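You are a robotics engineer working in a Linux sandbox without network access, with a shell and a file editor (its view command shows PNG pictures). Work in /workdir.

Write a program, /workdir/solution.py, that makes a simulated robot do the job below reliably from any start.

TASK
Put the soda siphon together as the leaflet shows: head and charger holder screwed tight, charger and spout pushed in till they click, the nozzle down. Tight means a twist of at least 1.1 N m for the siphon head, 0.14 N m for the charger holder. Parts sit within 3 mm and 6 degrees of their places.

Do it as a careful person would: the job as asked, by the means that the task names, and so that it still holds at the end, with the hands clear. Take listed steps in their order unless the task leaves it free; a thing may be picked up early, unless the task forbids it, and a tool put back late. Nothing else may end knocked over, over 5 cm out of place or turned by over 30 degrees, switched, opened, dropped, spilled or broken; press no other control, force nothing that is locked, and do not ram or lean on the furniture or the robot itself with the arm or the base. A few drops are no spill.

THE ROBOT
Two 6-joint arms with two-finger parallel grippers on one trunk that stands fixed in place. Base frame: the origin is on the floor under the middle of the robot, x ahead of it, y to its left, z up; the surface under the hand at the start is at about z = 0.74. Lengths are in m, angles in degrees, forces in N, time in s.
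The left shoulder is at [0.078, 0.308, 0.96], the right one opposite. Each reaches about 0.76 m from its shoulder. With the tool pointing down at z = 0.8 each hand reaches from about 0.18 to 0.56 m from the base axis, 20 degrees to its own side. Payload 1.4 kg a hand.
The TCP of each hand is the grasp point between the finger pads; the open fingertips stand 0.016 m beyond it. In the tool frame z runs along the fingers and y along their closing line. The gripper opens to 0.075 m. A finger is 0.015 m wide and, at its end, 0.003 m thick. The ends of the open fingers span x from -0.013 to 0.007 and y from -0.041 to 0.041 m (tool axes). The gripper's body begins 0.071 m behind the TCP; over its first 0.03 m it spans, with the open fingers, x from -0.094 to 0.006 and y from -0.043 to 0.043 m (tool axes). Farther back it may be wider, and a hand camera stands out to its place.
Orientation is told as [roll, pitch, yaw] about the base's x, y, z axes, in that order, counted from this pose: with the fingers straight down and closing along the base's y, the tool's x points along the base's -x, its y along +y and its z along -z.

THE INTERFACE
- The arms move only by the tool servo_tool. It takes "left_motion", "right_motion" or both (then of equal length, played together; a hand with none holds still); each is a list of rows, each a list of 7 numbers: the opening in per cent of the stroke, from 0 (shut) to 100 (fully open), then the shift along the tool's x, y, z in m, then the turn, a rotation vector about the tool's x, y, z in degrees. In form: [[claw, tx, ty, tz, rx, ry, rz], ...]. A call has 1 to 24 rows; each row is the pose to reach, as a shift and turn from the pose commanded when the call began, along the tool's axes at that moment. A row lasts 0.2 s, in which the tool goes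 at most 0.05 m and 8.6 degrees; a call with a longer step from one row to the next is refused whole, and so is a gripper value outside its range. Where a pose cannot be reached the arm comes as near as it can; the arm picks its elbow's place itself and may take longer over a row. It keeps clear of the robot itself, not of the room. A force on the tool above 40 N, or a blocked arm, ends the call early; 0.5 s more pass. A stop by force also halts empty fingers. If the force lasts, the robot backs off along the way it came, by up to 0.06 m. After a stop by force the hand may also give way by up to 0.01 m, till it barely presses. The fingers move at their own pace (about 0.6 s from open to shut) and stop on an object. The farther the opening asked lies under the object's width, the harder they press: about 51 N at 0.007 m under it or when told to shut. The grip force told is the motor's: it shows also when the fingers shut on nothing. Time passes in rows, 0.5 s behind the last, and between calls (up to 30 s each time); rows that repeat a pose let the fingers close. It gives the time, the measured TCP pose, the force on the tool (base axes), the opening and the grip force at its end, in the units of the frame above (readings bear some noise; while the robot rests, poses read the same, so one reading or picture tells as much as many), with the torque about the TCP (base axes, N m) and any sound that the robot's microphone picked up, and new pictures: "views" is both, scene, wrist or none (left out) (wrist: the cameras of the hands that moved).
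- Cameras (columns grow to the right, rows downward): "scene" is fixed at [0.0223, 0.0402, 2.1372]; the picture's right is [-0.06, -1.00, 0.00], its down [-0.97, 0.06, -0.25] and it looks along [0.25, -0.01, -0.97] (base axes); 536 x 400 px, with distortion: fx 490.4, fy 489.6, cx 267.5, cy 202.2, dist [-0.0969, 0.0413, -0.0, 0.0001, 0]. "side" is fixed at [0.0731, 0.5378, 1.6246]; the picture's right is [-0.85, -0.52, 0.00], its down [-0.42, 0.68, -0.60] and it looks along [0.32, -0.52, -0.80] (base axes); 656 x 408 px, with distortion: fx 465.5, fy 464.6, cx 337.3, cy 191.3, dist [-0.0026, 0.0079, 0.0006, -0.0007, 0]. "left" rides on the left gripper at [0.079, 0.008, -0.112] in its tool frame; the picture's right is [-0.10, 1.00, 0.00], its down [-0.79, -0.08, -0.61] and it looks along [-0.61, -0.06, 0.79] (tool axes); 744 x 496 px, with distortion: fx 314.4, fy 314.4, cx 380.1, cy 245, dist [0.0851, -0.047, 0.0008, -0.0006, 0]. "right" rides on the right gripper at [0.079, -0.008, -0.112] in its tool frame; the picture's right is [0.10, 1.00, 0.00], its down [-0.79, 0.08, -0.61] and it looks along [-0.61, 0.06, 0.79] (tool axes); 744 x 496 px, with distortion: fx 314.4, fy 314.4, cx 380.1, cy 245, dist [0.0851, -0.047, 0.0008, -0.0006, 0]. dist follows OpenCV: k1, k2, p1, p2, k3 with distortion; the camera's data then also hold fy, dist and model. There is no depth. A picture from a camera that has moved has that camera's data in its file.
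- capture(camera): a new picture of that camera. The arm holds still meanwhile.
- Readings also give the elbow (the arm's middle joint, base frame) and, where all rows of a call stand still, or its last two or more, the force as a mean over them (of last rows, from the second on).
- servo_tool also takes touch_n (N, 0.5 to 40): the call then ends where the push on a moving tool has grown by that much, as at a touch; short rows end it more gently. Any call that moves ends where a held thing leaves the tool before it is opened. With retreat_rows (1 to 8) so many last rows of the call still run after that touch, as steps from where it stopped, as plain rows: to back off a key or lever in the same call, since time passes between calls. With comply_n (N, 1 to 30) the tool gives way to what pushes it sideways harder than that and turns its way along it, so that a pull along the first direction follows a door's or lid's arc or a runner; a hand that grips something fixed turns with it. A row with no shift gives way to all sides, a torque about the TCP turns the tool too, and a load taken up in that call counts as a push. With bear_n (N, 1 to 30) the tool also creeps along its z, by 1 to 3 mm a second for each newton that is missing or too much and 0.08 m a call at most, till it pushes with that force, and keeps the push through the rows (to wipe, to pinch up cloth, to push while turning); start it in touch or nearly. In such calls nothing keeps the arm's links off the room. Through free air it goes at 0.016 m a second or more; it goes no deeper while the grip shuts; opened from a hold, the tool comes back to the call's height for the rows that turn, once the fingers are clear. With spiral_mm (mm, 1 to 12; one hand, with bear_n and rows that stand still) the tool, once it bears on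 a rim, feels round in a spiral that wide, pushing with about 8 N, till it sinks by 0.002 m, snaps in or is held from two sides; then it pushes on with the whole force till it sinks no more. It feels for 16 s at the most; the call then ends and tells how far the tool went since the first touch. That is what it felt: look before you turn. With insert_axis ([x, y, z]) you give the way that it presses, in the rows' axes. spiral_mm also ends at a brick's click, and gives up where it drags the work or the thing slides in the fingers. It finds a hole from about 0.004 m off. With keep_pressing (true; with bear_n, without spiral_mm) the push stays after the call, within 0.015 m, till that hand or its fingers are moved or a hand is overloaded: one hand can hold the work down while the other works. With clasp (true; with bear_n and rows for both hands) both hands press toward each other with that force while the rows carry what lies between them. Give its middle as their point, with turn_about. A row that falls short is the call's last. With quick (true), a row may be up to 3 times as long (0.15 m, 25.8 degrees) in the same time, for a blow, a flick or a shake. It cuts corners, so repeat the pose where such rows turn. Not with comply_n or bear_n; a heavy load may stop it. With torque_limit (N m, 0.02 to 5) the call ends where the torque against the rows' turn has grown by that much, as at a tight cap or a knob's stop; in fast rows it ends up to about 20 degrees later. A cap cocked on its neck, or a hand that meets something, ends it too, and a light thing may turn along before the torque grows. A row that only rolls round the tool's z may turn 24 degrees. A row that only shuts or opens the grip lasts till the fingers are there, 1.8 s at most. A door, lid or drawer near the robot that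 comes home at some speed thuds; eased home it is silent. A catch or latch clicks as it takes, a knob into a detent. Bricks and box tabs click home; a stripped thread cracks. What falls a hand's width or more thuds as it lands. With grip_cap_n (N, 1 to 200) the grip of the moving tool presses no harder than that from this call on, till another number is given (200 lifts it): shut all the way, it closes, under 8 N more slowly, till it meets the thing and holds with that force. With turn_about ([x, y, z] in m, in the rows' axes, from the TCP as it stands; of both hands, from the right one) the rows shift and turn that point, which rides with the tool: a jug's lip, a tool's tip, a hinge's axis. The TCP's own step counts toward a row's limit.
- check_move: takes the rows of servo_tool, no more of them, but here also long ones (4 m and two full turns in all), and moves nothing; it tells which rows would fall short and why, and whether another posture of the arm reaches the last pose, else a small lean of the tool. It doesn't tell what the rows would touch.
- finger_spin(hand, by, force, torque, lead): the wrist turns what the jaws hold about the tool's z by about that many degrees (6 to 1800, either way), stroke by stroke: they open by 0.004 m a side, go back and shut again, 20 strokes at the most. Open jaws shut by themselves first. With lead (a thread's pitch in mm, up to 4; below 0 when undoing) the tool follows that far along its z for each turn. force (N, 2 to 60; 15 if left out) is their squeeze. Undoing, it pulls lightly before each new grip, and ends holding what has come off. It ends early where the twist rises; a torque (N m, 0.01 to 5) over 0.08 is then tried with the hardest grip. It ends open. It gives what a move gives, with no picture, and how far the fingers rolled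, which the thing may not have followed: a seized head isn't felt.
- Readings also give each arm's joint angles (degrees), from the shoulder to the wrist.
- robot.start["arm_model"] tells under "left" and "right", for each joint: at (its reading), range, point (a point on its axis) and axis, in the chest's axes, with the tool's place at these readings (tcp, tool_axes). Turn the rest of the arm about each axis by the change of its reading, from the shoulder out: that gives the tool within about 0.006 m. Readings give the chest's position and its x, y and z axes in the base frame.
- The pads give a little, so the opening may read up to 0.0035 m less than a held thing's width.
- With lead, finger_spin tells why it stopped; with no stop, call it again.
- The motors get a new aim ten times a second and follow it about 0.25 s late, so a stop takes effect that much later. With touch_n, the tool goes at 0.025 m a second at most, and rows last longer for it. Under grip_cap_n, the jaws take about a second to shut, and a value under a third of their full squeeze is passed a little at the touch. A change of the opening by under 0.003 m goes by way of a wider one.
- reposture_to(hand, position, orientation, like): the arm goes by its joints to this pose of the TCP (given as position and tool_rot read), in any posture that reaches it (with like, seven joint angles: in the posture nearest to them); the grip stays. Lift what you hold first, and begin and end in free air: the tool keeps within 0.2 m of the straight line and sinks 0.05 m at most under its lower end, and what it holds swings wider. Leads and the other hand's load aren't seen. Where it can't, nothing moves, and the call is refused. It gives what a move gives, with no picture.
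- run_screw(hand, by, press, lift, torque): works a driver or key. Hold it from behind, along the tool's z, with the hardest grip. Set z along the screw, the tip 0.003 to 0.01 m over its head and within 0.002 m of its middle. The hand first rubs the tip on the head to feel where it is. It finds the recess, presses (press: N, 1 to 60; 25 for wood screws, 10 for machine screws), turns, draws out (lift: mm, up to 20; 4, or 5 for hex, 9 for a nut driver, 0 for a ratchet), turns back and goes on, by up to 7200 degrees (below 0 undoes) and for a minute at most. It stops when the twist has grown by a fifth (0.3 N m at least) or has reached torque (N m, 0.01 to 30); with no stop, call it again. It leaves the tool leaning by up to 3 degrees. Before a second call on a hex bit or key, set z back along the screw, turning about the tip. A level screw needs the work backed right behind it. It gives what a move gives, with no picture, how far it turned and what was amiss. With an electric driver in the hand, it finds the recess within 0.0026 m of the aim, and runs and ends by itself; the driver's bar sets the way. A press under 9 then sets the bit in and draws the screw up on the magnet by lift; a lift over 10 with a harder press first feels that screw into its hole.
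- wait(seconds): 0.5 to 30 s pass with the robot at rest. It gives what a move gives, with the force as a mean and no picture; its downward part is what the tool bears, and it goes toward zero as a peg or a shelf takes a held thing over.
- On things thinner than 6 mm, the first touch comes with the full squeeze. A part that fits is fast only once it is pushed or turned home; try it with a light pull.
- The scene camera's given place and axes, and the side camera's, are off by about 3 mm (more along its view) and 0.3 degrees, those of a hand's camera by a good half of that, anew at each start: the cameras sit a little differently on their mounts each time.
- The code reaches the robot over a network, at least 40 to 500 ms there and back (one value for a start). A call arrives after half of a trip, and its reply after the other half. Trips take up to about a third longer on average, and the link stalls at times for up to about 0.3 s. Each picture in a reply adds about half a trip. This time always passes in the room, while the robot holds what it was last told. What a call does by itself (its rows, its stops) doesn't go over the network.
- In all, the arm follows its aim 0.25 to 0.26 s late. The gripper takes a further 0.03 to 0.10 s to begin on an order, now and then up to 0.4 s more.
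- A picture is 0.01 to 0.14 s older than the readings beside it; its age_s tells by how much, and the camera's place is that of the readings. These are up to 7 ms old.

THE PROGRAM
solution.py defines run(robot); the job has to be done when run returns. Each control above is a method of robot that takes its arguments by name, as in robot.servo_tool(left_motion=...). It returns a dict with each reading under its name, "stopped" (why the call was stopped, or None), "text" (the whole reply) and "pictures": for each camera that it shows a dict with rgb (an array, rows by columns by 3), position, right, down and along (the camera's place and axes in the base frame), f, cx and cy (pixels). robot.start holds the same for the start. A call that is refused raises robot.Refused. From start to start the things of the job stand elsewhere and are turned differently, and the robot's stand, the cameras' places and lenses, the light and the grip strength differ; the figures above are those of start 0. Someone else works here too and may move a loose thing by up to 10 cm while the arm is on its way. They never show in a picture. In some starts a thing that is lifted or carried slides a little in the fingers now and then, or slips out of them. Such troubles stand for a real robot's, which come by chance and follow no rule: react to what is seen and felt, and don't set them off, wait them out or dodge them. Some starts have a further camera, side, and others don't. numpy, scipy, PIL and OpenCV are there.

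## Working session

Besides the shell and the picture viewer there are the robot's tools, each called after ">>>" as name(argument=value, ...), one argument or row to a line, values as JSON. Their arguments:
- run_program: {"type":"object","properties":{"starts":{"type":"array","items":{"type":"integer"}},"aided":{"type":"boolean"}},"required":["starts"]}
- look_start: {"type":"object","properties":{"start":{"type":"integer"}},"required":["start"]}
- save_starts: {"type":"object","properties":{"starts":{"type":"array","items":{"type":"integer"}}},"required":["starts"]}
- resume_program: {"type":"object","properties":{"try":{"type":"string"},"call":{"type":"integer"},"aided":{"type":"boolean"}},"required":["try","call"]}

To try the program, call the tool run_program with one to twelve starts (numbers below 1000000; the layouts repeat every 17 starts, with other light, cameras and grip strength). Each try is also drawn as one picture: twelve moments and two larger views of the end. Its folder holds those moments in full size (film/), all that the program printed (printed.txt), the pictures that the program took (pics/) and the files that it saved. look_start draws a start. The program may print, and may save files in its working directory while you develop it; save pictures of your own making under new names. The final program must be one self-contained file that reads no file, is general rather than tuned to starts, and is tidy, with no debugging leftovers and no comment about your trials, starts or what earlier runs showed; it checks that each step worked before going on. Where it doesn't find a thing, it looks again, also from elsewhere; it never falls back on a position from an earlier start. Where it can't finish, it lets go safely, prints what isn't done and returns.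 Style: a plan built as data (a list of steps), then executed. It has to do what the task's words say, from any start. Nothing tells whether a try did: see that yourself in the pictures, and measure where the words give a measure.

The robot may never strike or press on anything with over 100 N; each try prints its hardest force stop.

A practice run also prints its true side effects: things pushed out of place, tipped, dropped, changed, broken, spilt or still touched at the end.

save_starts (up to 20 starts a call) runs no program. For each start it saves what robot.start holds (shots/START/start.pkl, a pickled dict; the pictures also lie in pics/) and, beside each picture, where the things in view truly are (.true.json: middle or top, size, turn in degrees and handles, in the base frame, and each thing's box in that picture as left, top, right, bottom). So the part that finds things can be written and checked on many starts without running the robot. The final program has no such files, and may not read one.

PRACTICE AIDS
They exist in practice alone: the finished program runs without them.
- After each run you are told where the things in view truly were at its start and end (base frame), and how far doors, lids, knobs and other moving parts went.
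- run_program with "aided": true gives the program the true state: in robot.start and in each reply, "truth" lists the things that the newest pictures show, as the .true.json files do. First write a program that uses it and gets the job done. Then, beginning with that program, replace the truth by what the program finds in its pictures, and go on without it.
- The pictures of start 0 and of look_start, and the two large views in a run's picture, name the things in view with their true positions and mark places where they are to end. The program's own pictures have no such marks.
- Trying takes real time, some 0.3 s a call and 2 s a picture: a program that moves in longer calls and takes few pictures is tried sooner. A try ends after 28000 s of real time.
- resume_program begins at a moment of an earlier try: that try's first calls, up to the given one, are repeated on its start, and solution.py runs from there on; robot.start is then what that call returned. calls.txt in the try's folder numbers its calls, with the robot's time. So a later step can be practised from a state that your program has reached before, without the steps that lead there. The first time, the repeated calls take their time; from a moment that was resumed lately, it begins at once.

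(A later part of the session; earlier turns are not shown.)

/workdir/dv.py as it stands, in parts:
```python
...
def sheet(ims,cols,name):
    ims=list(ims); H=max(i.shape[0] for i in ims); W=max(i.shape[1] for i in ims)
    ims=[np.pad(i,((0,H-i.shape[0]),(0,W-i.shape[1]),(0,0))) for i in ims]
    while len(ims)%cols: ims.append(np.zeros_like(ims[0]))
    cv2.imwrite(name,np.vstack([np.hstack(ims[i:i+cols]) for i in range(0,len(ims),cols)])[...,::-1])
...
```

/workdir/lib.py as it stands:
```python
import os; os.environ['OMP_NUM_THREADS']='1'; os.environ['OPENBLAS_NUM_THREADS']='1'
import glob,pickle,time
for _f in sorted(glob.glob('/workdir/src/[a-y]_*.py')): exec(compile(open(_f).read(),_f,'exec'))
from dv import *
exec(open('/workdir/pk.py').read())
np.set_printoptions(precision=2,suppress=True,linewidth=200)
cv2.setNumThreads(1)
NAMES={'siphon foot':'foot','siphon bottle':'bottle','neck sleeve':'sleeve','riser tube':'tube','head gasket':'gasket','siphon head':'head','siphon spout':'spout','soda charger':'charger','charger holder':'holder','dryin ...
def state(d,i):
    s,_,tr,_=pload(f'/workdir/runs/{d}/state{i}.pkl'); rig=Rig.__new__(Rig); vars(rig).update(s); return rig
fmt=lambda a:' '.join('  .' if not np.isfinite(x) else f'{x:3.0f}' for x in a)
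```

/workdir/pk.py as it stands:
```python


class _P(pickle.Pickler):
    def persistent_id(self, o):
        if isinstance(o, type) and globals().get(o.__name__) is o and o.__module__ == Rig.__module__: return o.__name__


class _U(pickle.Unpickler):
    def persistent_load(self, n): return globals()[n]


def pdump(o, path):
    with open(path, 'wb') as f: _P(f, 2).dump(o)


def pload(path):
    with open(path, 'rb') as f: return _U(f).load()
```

View /workdir/runs/014_start10/film.png

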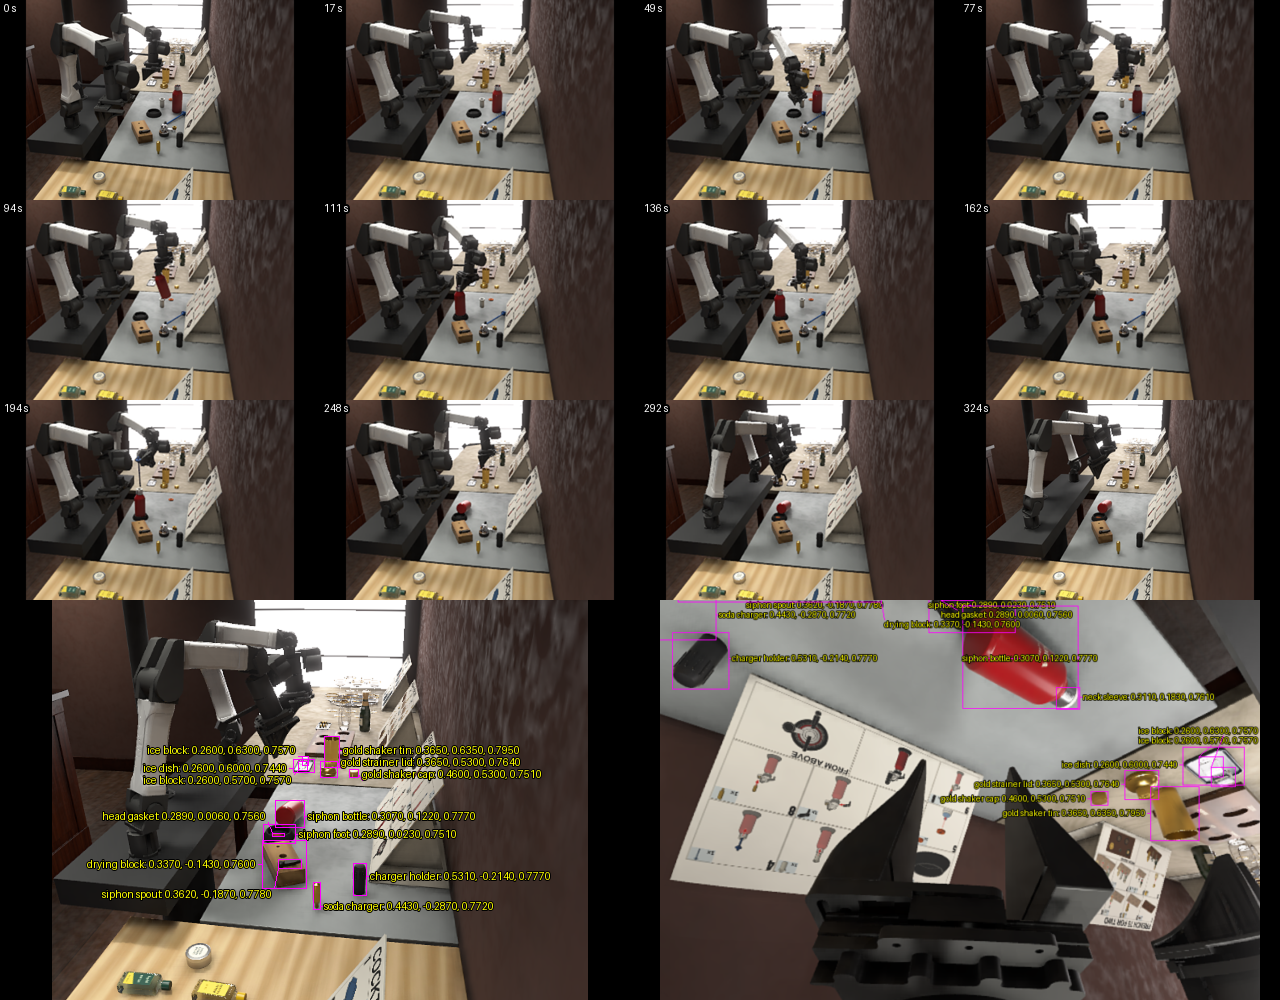

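```bash
cd /workdir && grep -v "go miss" runs/014_start10/log.txt | awk '/step 3/,0' | cut -c1-170 | grep -v "^ #.*servo.*n[234] .*xx" | head -150; tail -22 runs/014_start6/log.txt | cut -c1-170| head -8
```

```text
== step 3 fit ['sleeve'] after call 77 real 142s cpu 24
 #78 130s servo l n2 p[299.3  38.2 990. ] F[-0.1 -0.1 -1.7] T[0.01, -0.06, 0.05] w55.5/0   
 #79 136s servo l n24 p[392.3 192.8 863.2] F[-0.4 -0.4  2.4] T[-0.07, 0.11, 0.05] w55.5/0   
 #80 136s servo l n2 p[394.3 192.4 863. ] F[-0.5 -1.4  2.3] T[-0.02, 0.08, 0.07] w55.5/0   
 #81 LOOK l left+0.56/1 foot+0.68/1 tube+0.41/1 slee+0.61/0
 #82 139s servo l n6 p[392.6 196.  817.4] F[0.3 0.4 2.1] T[-0.02, 0.09, -0.08] w55.5/0   
 #83 LOOK l left+0.56/1 tube+0.47/1 slee+0.59/1
 #84 140s servo l n4 p[391.9 196.4 804.3] F[0.5 1.  2.1] T[-0.05, 0.09, -0.06] w55.5/0   
 #85 142s servo l n3 p[392.1 194.4 802.3] F[1.1 0.4 2.5] T[0.08, -0.01, -0.06] w55.5/0   
   trim True in 1 miss [-0.5 -0.8 -1.7] 0.7deg
 #86 143s servo l n2 p[392.1 194.3 802.3] F[1.4 0.2 3. ] T[0.01, -0.01, -0.01] w33.8/50   
 #87 145s servo l n6 p[392.2 193.4 847. ] F[ 0.3 -0.  -3.1] T[0.03, -0.09, 0.0] w33.8/50   
 #88 LOOK l left+0.60/1 tube+0.41/2 slee+0.44/1
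     sleeve in hand [ 1.4 -0.7 61.5] ax [ -0.7   0.6 -57.3] to seat [-182.1  -39.8  -78. ] 0.8deg sd [2.1 8.4 1.9]
 #89 148s servo l n11 p[ 280.8   50.8 1062.9] F[ 0.8  0.2 -2.7] T[-0.09, -0.05, 0.04] w33.8/50   
 #90 150s servo l n5 p[288.9  37.4 994.4] F[-0.9  2.8 -1.8] T[-0.06, 0.04, 0.03] w33.8/50   
 #91 LOOK l left+0.13/0 bott+0.46/1 foot+0.75/2 bloc+0.66/1 slee+0.44/1 char+0.57/0 head+0.53/1 spou+0.54/0
     sleeve in hand [ 0.7 -1.5 61.9] ax [ -0.3   1.4 -57.3] to seat [ 2.9 -1.3 70.9] 0.7deg sd [0.7 0.6 1.2]
 #92 152s servo l n5 p[288.3  37.2 976.9] F[ 3.  -5.4  2. ] T[-0.02, 0.09, 0.04] w33.8/50   
 #93 153s servo l n3 p[290.5  37.9 977.3] F[ 3.4 -4.9  2.1] T[-0.01, 0.1, 0.01] w33.8/50   
   trim True in 1 miss [ 0.  -0.2 -0.3] 0.7deg
 #94 LOOK l left+0.14/1 bott+0.49/2 foot+0.73/2 bloc+0.68/1 slee+0.39/1 head+0.55/1 spou+0.53/1
     sleeve in hand [ 0.5 -1.6 62.1] ax [ -0.3   1.5 -57.3] to seat [-0.3 -0.4 53. ] 0.7deg sd [0.5 0.4 1. ]
 #95 155s servo l n6 p[289.5  37.7 966.7] F[ 3.  -4.4  2. ] T[0.1, -0.02, -0.03] w33.8/50   
 #96 LOOK l left+0.14/1 bott+0.50/1 foot+0.72/0 bloc+0.70/1 slee+0.39/2 head+0.54/1 spou+0.54/1
     sleeve in hand [ 0.7 -1.4 62.1] ax [ -0.4   1.4 -57.3] to seat [ 1.8 -0.4 42.9] 0.3deg sd [0.4 0.4 0.8]
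 #97 158s servo l n8 p[289.   38.1 928.3] F[-0.8 -0.5  2.6] T[0.1, -0.04, -0.05] w33.8/49   
 #98 LOOK l left+0.20/0 bott+0.48/2 foot+0.69/1 bloc+0.72/1 slee?0.33/0 head+0.47/1 spou+0.57/0
     sleeve in hand [ 0.7 -1.4 62.1] ax [ -0.4   1.4 -57.3] to seat [ 1.5 -0.8  5. ] 0.3deg sd [0.4 0.3 0.8]
 #99 160s servo l n2 p[289.8  38.  927.9] F[-0.6 -0.3  2. ] T[0.04, -0.01, -0.03] w47.5/0   
 #100 162s servo l n7 p[289.2  39.3 967.3] F[-0.1 -0.5 -2.9] T[0.01, -0.03, 0.03] w47.5/0   
 #101 LOOK l left+0.19/0 bott+0.47/1 foot+0.70/0 bloc+0.70/0 slee+0.52/1 head+0.52/1 spou+0.55/0
    foot on None [291.2  38.  739.9] tilt 0.0 yaw 45 true [0.293, 0.034, 0.751] z[0.74, 0.762] tilt 0 yaw 123.0
    bottle on foot [0.5 0.7 6.5] tilt 0.1 yaw -136 true [0.292, 0.035, 0.827] z[0.745, 0.91] tilt 0 yaw -95.0
    sleeve on bottle [  1.2  -0.5 114.4] tilt 0.5 yaw -151 true [0.292, 0.034, 0.888] z[0.86, 0.916] tilt 0 yaw 145.0
== step 4 fit ['tube'] after call 101 real 178s cpu 26
 #102 165s servo l n11 p[546.4 119.1 920. ] F[-6.4  2.4 -1. ] T[0.07, 0.08, 0.09] w49.7/0   
 #103 167s servo l n6 p[529.2 124.3 816.6] F[-0.4  0.   1.8] T[0.1, 0.07, 0.09] w49.7/0   
 #104 LOOK l left+0.64/1 bloc+0.83/1 tube+0.71/2 hold+0.79/0
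 #105 169s servo l n6 p[528.  111.7 778.2] F[-7.1  3.3  1.9] T[-0.03, 0.05, -0.04] w49.5/0   
 #106 LOOK l left+0.62/1 tube+0.73/2 hold+0.72/1
 #107 171s servo l n4 p[532.1 102.7 767.6] F[-6.4  2.9  2.5] T[-0.01, 0.02, -0.12] w49.5/0   
 #108 172s servo l n3 p[532.2 101.  768.5] F[ 3.5 -1.2  0.1] T[0.11, 0.05, 0.05] w49.5/0   
 #109 173s servo l n3 p[531.3 102.7 765.5] F[ 4.2 -1.4  6.2] T[0.16, 0.34, 0.04] w49.6/0   
 #110 175s servo l n3 p[530.9 103.2 765.5] F[ 0.2 -0.5  4.9] T[0.03, 0.08, 0.03] w49.9/0   
   trim False in 3 miss [-0.5 -1.7  0.8] 0.2deg
 #111 176s servo l n2 p[530.3 104.4 764.6] F[-0.1 -0.6  2.8] T[-0.09, 0.07, 0.1] w26.6/50   
 #112 178s servo l n6 p[528.2 106.3 802.9] F[-0.2 -0.1 -3.4] T[-0.06, -0.02, 0.03] w26.6/50   
 #113 LOOK l left+0.59/1 foot+0.54/1 tube+0.74/2 hold+0.81/1
     tube in hand [-143.4    0.4   65. ] ax [ 53.8  -0.3 -19.8] to seat [-103.4  128.    12.6] 85.1deg sd [11.1  9.1  2.6]
 #114 184s servo l n24 p[340.6  61.8 991.2] F[ 5.5 -0.9 -0.8] T[0.1, -0.14, 0.0] w26.6/50   
 #115 187s servo l n15 p[ 292.    47.8 1128.8] F[ 5.2 -0.6  2.2] T[0.11, -0.12, 0.03] w26.6/50   
 #116 189s servo l n4 p[ 293.6   48.8 1088.1] F[-0.1 -0.   2.2] T[0.13, -0.03, 0.03] w26.6/50   
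 #117 LOOK l left+0.27/1 bloc+0.66/2 tube+0.50/2 slee+0.54/1 hold+0.87/1 char+0.54/0 head+0.41/0 spou+0.47/0
     tube in hand [-140.1   -0.5   74.4] ax [ 52.4   0.  -23.2] to seat [ 10.8   6.7 164.4] 3.6deg sd [1.4 1.7 1.6]
 #118 191s servo l n4 p[ 294.1   48.4 1081.7] F[ 5.4 -0.3  1.6] T[-0.11, 0.13, -0.02] w26.6/50   
 #119 192s servo l n3 p[ 292.7   49.5 1080.3] F[ 3.2 -1.1 -0. ] T[-0.12, 0.03, 0.0] w26.6/50   
 #120 193s servo l n3 p[ 294.5   49.2 1080. ] F[4.9 0.1 0.3] T[-0.05, 0.12, -0.02] w26.6/51   
 #121 194s servo l n3 p[ 293.    49.4 1080. ] F[ 1.8 -0.7 -0.9] T[0.08, -0.03, 0.01] w26.6/50   
 #122 196s servo l n3 p[ 293.1   49.5 1080.1] F[ 1.6 -0.  -0.6] T[0.09, 0.05, 0.04] w26.6/50   
 #123 197s servo l n3 p[ 293.9   49.2 1080.1] F[ 2.5 -0.  -0.2] T[0.1, 0.02, 0.05] w26.6/50   
 #124 198s servo l n3 p[ 293.7   49.3 1080.2] F[ 3.1 -0.2 -0.7] T[0.06, -0.09, 0.05] w26.6/50   
   trim False in 6 miss [ 1.2 -0.4  0.4] 0.5deg
 #125 LOOK l left+0.29/1 bloc+0.60/2 tube+0.48/0 slee+0.57/1 hold+0.87/0 char+0.57/0 head+0.46/1 spou+0.50/0
     tube in hand [-140.    -0.4   74.2] ax [ 52.4  -0.  -23.1] to seat [ -1.6   0.5 154.2] 0.6deg sd [0.9 1.1 1.4]
 #126 200s servo l n3 p[ 293.3   49.8 1080.1] F[ 2.9 -0.7 -0.5] T[0.08, -0.08, 0.02] w26.6/50   
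 #127 201s servo l n3 p[ 293.3   49.9 1080.2] F[ 2.9 -0.6 -0.5] T[0.07, -0.06, 0.02] w26.6/50   
 #128 202s servo l n3 p[ 293.4   50.  1080.4] F[ 3.7 -0.5 -0.3] T[0.11, -0.11, 0.01] w26.6/50   
 #129 204s servo l n3 p[ 293.1   50.  1081.1] F[ 3.5 -0.6 -0.6] T[0.1, -0.08, 0.02] w26.6/50   
 #130 205s servo l n3 p[ 293.6   49.6 1081.6] F[2.5 0.7 0. ] T[0.13, 0.05, 0.01] w26.6/50   
 #131 206s servo l n3 p[ 293.2   49.9 1081.2] F[ 1.1 -0.5 -0.5] T[-0.08, 0.01, 0.01] w26.6/51   
   trim False in 6 miss [ 0.3 -0.2  1.4] 0.4deg
 #132 LOOK l left+0.31/1 bloc+0.65/2 tube+0.48/0 slee+0.59/1 hold+0.86/1 char+0.56/0 head+0.45/1 spou+0.50/1
     tube in hand [-140.2   -0.5   74.3] ax [ 52.4  -0.  -23.1] to seat [  0.1   0.8 155.1] 0.5deg sd [0.8 0.9 1.3]
 #133 208s servo l n3 p[ 293.1   49.7 1081.6] F[5.1 0.6 0.7] T[-0.15, 0.04, -0.09] w26.6/50   
 #134 209s servo l n3 p[ 293.2   49.9 1081.3] F[ 3.8  0.1 -0.1] T[-0.1, -0.04, 0.0] w26.6/50   
 #135 210s servo l n3 p[ 293.1   49.7 1081.3] F[ 3.5  0.6 -0.2] T[-0.12, -0.04, -0.01] w26.6/50   
 #136 211s servo l n3 p[ 293.3   49.6 1081.2] F[ 3.2  0.3 -0.6] T[-0.1, -0.01, -0.01] w26.6/49   
   trim True in 4 miss [-0.3 -0.3  0.8] 0.2deg
 #137 LOOK l left+0.29/1 bloc+0.65/2 tube+0.47/1 slee+0.62/1 hold+0.87/2 char+0.55/1 head+0.49/2 spou+0.48/1
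     tube in hand [-140.3   -0.5   74.5] ax [ 52.4  -0.  -23.1] to seat [  0.3   0.  154. ] 0.3deg sd [0.7 0.8 1.2]
 #138 213s servo l n5 p[ 293.8   49.3 1071.2] F[0.5 0.8 4.6] T[0.23, 0.09, 0.0] w26.6/50   
 #139 LOOK l left+0.30/1 bloc+0.64/1 tube+0.46/1 slee+0.49/1 hold+0.88/1 char+0.57/1 head+0.50/1 spou+0.47/0
     tube in hand [-140.4   -0.5   74.6] ax [ 52.4  -0.  -23.1] to seat [ -0.1   1.1 143.7] 0.5deg sd [0.7 0.8 1.1]
 #140 219s servo l n22 p[291.4  51.6 927.5] F[0.1 0.1 0.1] T[-0.06, 0.11, -0.01] w26.7/50   
 #141 LOOK l left+0.29/0 bloc+0.53/1 hold+0.84/1 char+0.60/0 head+0.51/1 spou+0.43/1
     tube in hand [-140.4   -0.5   74.6] ax [ 52.4  -0.  -23.1] to seat [ 2.  -3.5 -0.1] 1.1deg sd [2.  2.1 1.1]
 #142 221s servo l n2 p[292.5  51.3 927.4] F[1.2 0.9 0.7] T[-0.05, 0.11, -0.06] w41.7/0   heard: thud
 #143 223s servo l n10 p[303.6  84.  944. ] F[-5.2 -2.8  1.2] T[-0.09, 0.01, 0.03] w41.7/0   heard: thud
 #144 LOOK l left+0.37/0 bott!0.04/0 foot?0.04/0 bloc+0.62/1 tube?0.01/0 slee?0.00/0 hold+0.86/1 char+0.61/1 head+0.50/1 spou+0.42/0
    foot on None [290.5  39.7 740. ] tilt 0.1 yaw 45 true [0.289, 0.023, 0.751] z[0.74, 0.762] tilt 0 yaw 125.0
    bottle on foot [0.5 0.6 6.7] tilt 0.0 yaw -136 true [0.304, 0.11, 0.778] z[0.721, 0.835] tilt 105 yaw 38.0
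    sleeve on bottle [  0.5  -0.5 116.2] tilt 0.7 yaw -151 true [0.308, 0.168, 0.764] z[0.736, 0.791] tilt 105 yaw 180.0
    tube on sleeve [  2.   -3.4 -94.1] tilt 1.1 yaw -106 true [0.182, 0.109, 0.05] z[0.035, 0.065] tilt 90 yaw 176.0
== step 5 fit ['gasket'] after call 144 real 247s cpu 29
 #145 225s servo l n2 p[307.   82.9 986.5] F[-0.3 -0.3 -2.7] T[-0.05, -0.03, -0.01] w51.7/0   
 #146 231s servo l n24 p[356.7 230.9 828.6] F[-5.5 -0.4  1.3] T[-0.07, 0.1, 0.05] w51.7/0   
 #147 234s servo l n14 p[437.  310.5 813.7] F[-5.8 -0.5  1.2] T[-0.03, 0.06, 0.06] w51.7/0   
 #148 LOOK l left+0.61/1 gask+0.69/0
 #149 236s servo l n6 p[434.5 310.3 768.5] F[ 0.1 -1.4  2.7] T[0.09, 0.04, 0.09] w51.7/0   
 #150 LOOK l left+0.54/1 gask+0.62/1
 #151 238s servo l n4 p[435.  311.8 758.1] F[-4.9  0.1  3.3] T[-0.1, 0.0, -0.08] w51.7/0   
 #152 239s servo l n3 p[436.1 310.5 757.8] F[-5.5  0.6  3.6] T[0.07, 0.02, -0.06] w51.7/0   
   trim True in 1 miss [0.2 0.2 0.4] 0.4deg
 #153 241s servo l n2 p[438.2 309.4 757.7] F[-3.6  0.7  2.3] T[0.02, 0.03, 0.01] w29.9/50   
 #154 242s servo l n6 p[438.6 308.9 798.2] F[-0.2 -0.7 -2.9] T[0.07, -0.02, 0.08] w29.9/50   
 #155 LOOK l left+0.53/1 gask+0.57/1
     gasket in hand [-0.5 -0.2 17.5] ax [  0.7  -0.2 -57.3] to seat [-297.2   72.2 -144.5] 2.9deg sd [ 5.5 21.6 12.4]
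 #156 248s servo l n20 p[ 380.2  255.3 1001.6] F[-0.9  2.3 -2.8] T[-0.06, -0.03, -0.09] w29.9/50   
 #157 251s servo l n14 p[295.1  42.3 977. ] F[-0.   0.8  1.6] T[0.01, -0.07, -0.06] w29.9/50   
 #158 LOOK l left+0.63/1 bott!0.07/2 gask+0.45/0 foot+0.81/5 tube?0.01/0 slee?0.01/0 head+0.50/3
     gasket in hand [-0.7 -0.2 17.8] ax [  1.3  -0.1 -57.3] to seat [-17.    4.6  35.3] 0.7deg sd [6.8 7.  6.2]
 #159 253s servo l n4 p[285.5  28.9 961.9] F[0.  0.9 1.9] T[0.08, 0.0, -0.04] w29.9/49   
 #160 254s servo l n3 p[286.4  26.7 960.5] F[0.2 0.9 1.6] T[0.1, 0.03, -0.01] w29.9/50   
 #161 255s servo l n3 p[287.3  28.8 959.3] F[-0.9  2.1  0.3] T[-0.09, 0.0, -0.07] w29.9/51   
 #162 257s servo l n3 p[286.3  28.3 959. ] F[-1.1  2.   0.3] T[0.05, -0.06, -0.02] w29.9/50   
 #163 258s servo l n3 p[286.7  27.9 963.5] F[ 3.  -2.3 -0.6] T[0.03, -0.05, 0.03] w29.9/50   
   trim True in 4 miss [ 0.3 -0.3  1.8] 0.6deg
 #164 LOOK l left+0.62/1 bott!0.06/1 gask+0.42/0 foot+0.84/2 bloc+0.65/1 slee?0.02/0 head+0.54/3
     gasket in hand [-0.8 -0.2 18. ] ax [  1.4  -0.1 -57.3] to seat [-0.2 -0.1 21.2] 0.4deg sd [6.3 6.3 6.1]
 #165 260s servo l n6 p[286.8  26.5 950.2] F[-0.   0.1  2.1] T[0.09, -0.03, 0.02] w29.9/50   
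 #166 LOOK l left+0.62/1 bott!0.05/1 gask!0.34/0 foot+0.85/1 bloc+0.64/1 slee?0.03/1 head+0.54/2
     gasket in hand [-0.8 -0.2 18. ] ax [  1.3  -0.1 -57.3] to seat [1.3 0.9 8.4] 0.4deg sd [5.9 5.9 6.1]
 #167 262s servo l n3 p[286.1  25.9 942.6] F[0.6 0.4 2.6] T[-0.01, 0.09, 0.04] w29.9/50   
 #168 LOOK l left+0.62/1 bott!0.04/1 gask!0.31/0 foot+0.85/1 bloc+0.64/1 slee?0.02/0 head+0.52/2
     gasket in hand [-0.8 -0.2 18.1] ax [  1.3  -0.1 -57.3] to seat [1.4 0.7 0.9] 0.1deg sd [5.6 5.6 6.1]
 #169 264s servo l n2 p[286.4  26.  942.4] F[0.8 0.3 2.4] T[-0.01, 0.07, 0.08] w44.1/0   heard: thud
 #170 266s servo l n8 p[286.6  26.5 980.5] F[-4.4  4.2 -2.8] T[-0.11, -0.04, 0.0] w44.1/0   
 #171 LOOK l left+0.67/1 bott!0.05/1 gask!0.01/0 foot+0.82/2 bloc+0.63/1 slee?0.01/0 head+0.52/2
    foot on None [286.9  27.3 739.9] tilt 0.2 yaw 45 true [0.289, 0.023, 0.751] z[0.74, 0.762] tilt 0 yaw 125.0
    bottle on foot [0.5 0.7 6.6] tilt 0.0 yaw -136 true [0.304, 0.11, 0.778] z[0.721, 0.835] tilt 105 yaw 38.0
    sleeve on bottle [  0.3  -0.5 116.3] tilt 0.7 yaw -151 true [0.308, 0.168, 0.764] z[0.736, 0.791] tilt 105 yaw 180.0
    tube on sleeve [  1.5  -4.1 -93.9] tilt 1.2 yaw -106 true [0.182, 0.109, 0.05] z[0.035, 0.065] tilt 90 yaw 176.0
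    gasket on tube [  1.4   0.9 155.8] tilt 0.1 yaw 59 true [0.288, 0.004, 0.757] z[0.744, 0.769] tilt 145 yaw 171.0
== step 6 fit ['head'] after call 171 real 292s cpu 32
 #172 270s servo l n15 p[ 249.1  348.7 1004.1] F[ 3.3 -0.7  2.9] T[-0.1, 0.08, 0.07] w44.1/0   
 #173 274s servo r n18 p[ 446.3 -146.1  851.2] F[-5.7 -2.5 -0.3] T[-0.06, 0.05, -0.05] w56.2/0   
 #174 LOOK r righ+0.62/1 bott?0.05/1 gask?0.02/1 foot+0.56/2 bloc+0.50/1 slee?0.04/1 hold?0.21/1 head+0.48/2 spou+0.47/0
 #175 277s servo r n6 p[ 449.4 -132.4  813.2] F[ 0.2 -0.9  2.2] T[-0.12, 0.0, 0.06] w56.2/0   
 #176 LOOK r righ+0.63/1 bott?0.03/1 foot+0.60/1 bloc+0.48/1 hold?0.18/2 head+0.45/1 spou+0.40/1
 #177 278s servo r n4 p[ 445.  -126.3  798.8] F[-0.1 -0.7  2.5] T[0.01, 0.08, 0.04] w56.2/0   
 #178 280s servo r n3 p[ 447.  -126.7  798.8] F[ 0.4 -0.6  1.9] T[0.01, 0.06, 0.03] w56.2/0   
   trim True in 1 miss [0.  0.8 0.3] 0.4deg
 #179 281s servo r n2 p[ 447.  -127.   798.7] F[-0.4 -1.1  3. ] T[0.0, 0.13, 0.09] w35.1/50   
 #180 283s servo r n6 p[ 441.3 -130.5  831.4] F[ 0.2 -0.2 -4.8] T[0.06, 0.0, -0.07] w35.1/50   
 #181 LOOK r righ+0.57/1 bott?0.07/3 foot+0.53/1 bloc+0.48/0 head+0.47/0 spou+0.49/0
     head in hand [17.7  0.4 55.7] ax [-19.5  -0.4 -53.9] to seat [  -0.3  219.5 -128.2] 2.2deg sd [16.5  0.8  1.1]
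 #182 286s servo r n12 p[ 267.5    9.6 1090.2] F[-0.2 -0.3 -4.3] T[0.1, 0.0, 0.06] w35.1/50   
 #183 288s servo r n5 p[ 279.9   23.2 1012.7] F[-3.3 -4.6 -5.6] T[0.0, 0.06, 0.08] w35.1/50   
 #184 LOOK r righ+0.56/1 bott?0.03/0 slee?0.00/3 hold+0.79/1 head+0.46/1
== step 2 fit ['bottle'] after call 35 real 63s cpu 13
 #36 70s servo r n21 p[ 249.1 -347.2 1005.5] F[3.1 0.4 2. ] T[0.03, -0.04, -0.05] w21.1/0   
 #37 74s servo l n16 p[424.3 174.1 956.4] F[-6.5  2.3 -2.2] T[-0.05, -0.02, -0.05] w54.9/0   
 #38 LOOK l left+0.60/1 bott+0.44/2 gask+0.72/1 slee+0.63/1
 #39 76s servo l n7 p[413.9 172.7 909.1] F[0.5 0.7 2.5] T[-0.05, 0.06, 0.0] w54.9/0   
   go miss [-5.  -0.7 -3. ] 0.7deg
 #40 LOOK l left+0.61/1 bott!0.40/1 gask+0.62/1 slee+0.60/1
Traceback (most recent call last):
```

```bash
cd /workdir && python3 - <<'E'
from lib import *
ims=[cv2.resize(cv2.imread(f'runs/014_start10/v{n}.jpg'),None,fx=.5,fy=.5,interpolation=cv2.INTER_AREA)[::-1,::-1,::-1] for n in ('117','137','139','141')]
sheet(ims,2,'v/a.png')
E
grep -v "go miss" runs/014_start9/log.txt | awk '/step 4/,0' | cut -c1-170 | grep -v "^ #.*servo.*n[34] " | head -64
```

```text
== step 4 fit ['tube'] after call 111 real 173s cpu 22
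 #113 169s servo r n14 p[ 251.8 -351.1 1002. ] F[3.7 0.6 2. ] T[-0.09, -0.05, -0.06] w46.9/0   
 #114 173s servo l n18 p[536.6 116.2 820.9] F[-9.2  2.5 -0.4] T[0.08, 0.0, -0.03] w49.7/0   
 #115 LOOK l left+0.54/1 tube+0.61/1 head+0.45/2
 #116 176s servo l n6 p[546.8 102.1 778.1] F[-10.    3.5   1.4] T[0.1, 0.01, -0.02] w49.7/0   
 #117 LOOK l left+0.42/1 tube+0.64/1 head+0.45/1
   trim True in 2 miss [-1.   0.1  0.6] 0.8deg
 #121 181s servo l n2 p[546.   99.  765.3] F[-2.1  0.7  1.5] T[0.0, 0.08, 0.01] w26.5/58   
 #122 183s servo l n6 p[545.5  99.9 803. ] F[ 0.4 -0.2 -3.4] T[-0.07, -0.05, 0.06] w26.5/58   
 #123 LOOK l left+0.31/0 tube+0.59/3 head+0.42/2
     tube in hand [150.7   0.1  12.3] ax [-57.3  -0.1   0.7] to seat [103.8  15.6 -42.1] 87.7deg sd [ 5.3 10.3  7.5]
 #124 188s servo l n22 p[ 309.8  -21.4 1205.8] F[ 3.6 -1.5  3.9] T[0.1, 0.1, 0.1] w26.6/58   
 #125 190s servo l n6 p[ 309.9  -26.7 1117.2] F[0.3 1.1 2.3] T[0.07, 0.13, -0.02] w26.6/58   
 #126 LOOK l left+0.28/1 tube+0.50/1
     tube in hand [149.9   0.2  12.4] ax [-57.3  -0.2   0.9] to seat [ -1.4   1.1 168. ] 0.6deg sd [4.5 4.4 6.2]
   trim False in 6 miss [-0.8  0.3 -1.8] 0.7deg
 #134 LOOK l left+0.29/1 tube+0.52/0
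     tube in hand [149.6   0.2  12.2] ax [-57.3  -0.2   1.1] to seat [ -0.3   0.9 152.5] 0.7deg sd [4.  4.  6.2]
   trim False in 6 miss [ 0.5  0.3 -3.4] 1.0deg
 #141 LOOK l left+0.28/1 tube+0.55/0
     tube in hand [149.7   0.2  11.8] ax [-57.3  -0.2   1.2] to seat [  0.4   0.1 150.5] 1.0deg sd [3.9 3.9 6.2]
   trim True in 2 miss [-0.  -0.1  2.2] 0.3deg
 #144 LOOK l left+0.28/1 tube+0.54/0
     tube in hand [149.6   0.2  11.9] ax [-57.3  -0.2   1.2] to seat [  0.1  -0.1 156.3] 0.3deg sd [4.  4.  6.2]
   trim True in 0 miss [-0.  -0.2  2.3] 0.3deg
 #145 LOOK l left+0.28/1 tube+0.54/0
     tube in hand [149.6   0.2  12. ] ax [-57.3  -0.2   1.2] to seat [ -0.   -0.2 156.3] 0.3deg sd [4.  4.  6.2]
 #146 212s servo l n6 p[ 314.5  -22.7 1098.6] F[-0.8 -0.7  4.2] T[0.12, 0.08, 0.07] w26.6/58   
 #147 LOOK l left+0.22/1 tube+0.51/0
     tube in hand [149.5   0.2  11.9] ax [-57.3  -0.2   1.3] to seat [  2.2  -5.4 149.8] 1.7deg sd [3.9 3.9 6.2]
 #148 217s servo l n22 p[334.9  -8.4 961.8] F[2.8 0.5 5.8] T[-0.13, -0.09, 0.07] w26.6/58   
 #149 LOOK l left+0.28/1 tube?0.12/0 slee!0.30/2
     tube in hand [149.5   0.2  11.9] ax [-57.3  -0.2   1.3] to seat [ 16.5 -17.5  11.7] 4.6deg sd [4.7 4.9 6.3]
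 #150 219s servo l n2 p[328.5  -8.2 956.1] F[0.7 0.6 0.7] T[-0.02, -0.12, 0.07] w41.4/0   heard: thud, thud, thud, thud
 #151 221s servo l n8 p[328.9  32.7 959.5] F[ 3.4 -3.1 -2.6] T[-0.01, -0.07, 0.07] w41.4/0   
 #152 LOOK l left+0.23/0 tube?0.03/1 slee!0.21/0
    foot on None [311.9 -37.2 740. ] tilt 0.1 yaw 0 true [0.198, -0.314, 0.011] z[0.0, 0.022] tilt 180 yaw 118.0
    bottle on foot [-0.4  0.5  5.2] tilt 0.3 yaw -165 true [0.121, -0.186, 0.075] z[0.04, 0.111] tilt 90 yaw -62.0
    sleeve on bottle [-20.1 -12.6 148.5] tilt 6.2 yaw 45 true [0.414, 0.038, 0.756] z[0.732, 0.78] tilt 85 yaw 144.0
    tube on sleeve [ 16.5 -17.5 -82.3] tilt 4.6 yaw -88 true [0.092, -0.136, 0.056] z[0.029, 0.083] tilt 86 yaw -60.0
== step 5 fit ['gasket'] after call 152 real 236s cpu 24
 #153 227s servo l n24 p[ 251.6  350.4 1000.2] F[-0.7 -1.8 -3.1] T[-0.08, -0.07, 0.02] w41.4/0   
 #154 228s servo l n1 p[ 250.6  350.3 1000.3] F[-0.1 -1.1 -3.2] T[-0.09, -0.08, 0.09] w41.4/0   
 #155 233s servo r n20 p[466.3  14.5 812. ] F[-8.6 -4.7  0.1] T[-0.07, 0.01, 0.07] w51.8/0   
 #156 LOOK r righ+0.51/0 gask+0.75/1 foot!0.00/0 bloc+0.69/1 head+0.45/1
 #157 235s servo r n6 p[466.7  18.9 772.7] F[ 1.2 -0.3  2.2] T[-0.07, -0.01, 0.03] w51.8/0   
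 #158 LOOK r righ+0.52/0 gask+0.69/3 foot?0.00/0
 #159 237s servo r n5 p[462.7  22.8 760.1] F[ 0.5 -0.8  2.2] T[0.03, 0.09, 0.02] w51.8/0   
   trim True in 1 miss [-0.1 -0.7 -0. ] 0.2deg
 #161 240s servo r n2 p[461.3  22.2 757.4] F[-6.6 -4.4  2.4] T[0.05, -0.03, -0.04] w30.0/58   
 #162 242s servo r n6 p[458.1  20.1 793.6] F[-0.2 -0.5 -2.8] T[0.08, -0.01, -0.01] w30.0/58   
 #163 LOOK r righ+0.45/1 gask+0.59/1 foot!0.00/0 bloc+0.73/0
     gasket in hand [-3.   0.2 17. ] ax [ 12.1  -1.7 -56. ] to seat [ -27.8   94.5 -208.9] 9.1deg sd [7.8 3.5 7.2]
 #164 245s servo r n11 p[ 328.5  -27.8 1063.3] F[5.3 1.5 3. ] T[-0.02, -0.14, 0.05] w30.0/58   
 #165 246s servo r n5 p[ 328.2  -26.2 1019.7] F[5.8 2.  2.4] T[-0.03, 0.07, 0.03] w30.0/58   
 #166 LOOK r righ+0.43/0 bott!0.00/0 gask+0.55/0 foot?0.00/0 bloc+0.74/1 tube!0.00/0 slee?0.01/0 head+0.52/0
     gasket in hand [-3.1  0.2 17.1] ax [ 11.4  -2.3 -56.1] to seat [-2.   1.9 36.3] 1.3deg sd [7.5 7.4 6.3]
   trim True in 2 miss [ 0.   0.3 -1.5] 0.2deg
 #170 LOOK r righ+0.44/0 bott!0.00/0 gask!0.38/0 foot?0.00/0 bloc+0.76/1 tube?0.01/0 slee?0.01/0 head+0.55/1
     gasket in hand [-3.1  0.2 17.1] ax [ 11.4  -2.3 -56.1] to seat [ 0.2 -0.1 18.7] 0.2deg sd [7.  6.9 6.3]
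 #171 253s servo r n5 p[331.4 -25.4 992.3] F[0.  0.6 2.5] T[-0.1, 0.04, -0.08] w30.0/58   
 #172 LOOK r righ+0.46/0 bott!0.00/0 gask+0.48/0 foot?0.01/0 bloc+0.75/1 tube?0.00/0 slee?0.01/0 head+0.53/0
     gasket in hand [-3.   0.2 17. ] ax [ 11.   -2.2 -56.2] to seat [-0.4  0.3  8.7] 0.2deg sd [6.7 6.6 6.3]
 #174 LOOK r righ+0.38/0 bott!0.00/0 gask+0.56/0 foot?0.00/0 bloc+0.76/2 tube?0.00/0 slee?0.01/1 head+0.51/2
```

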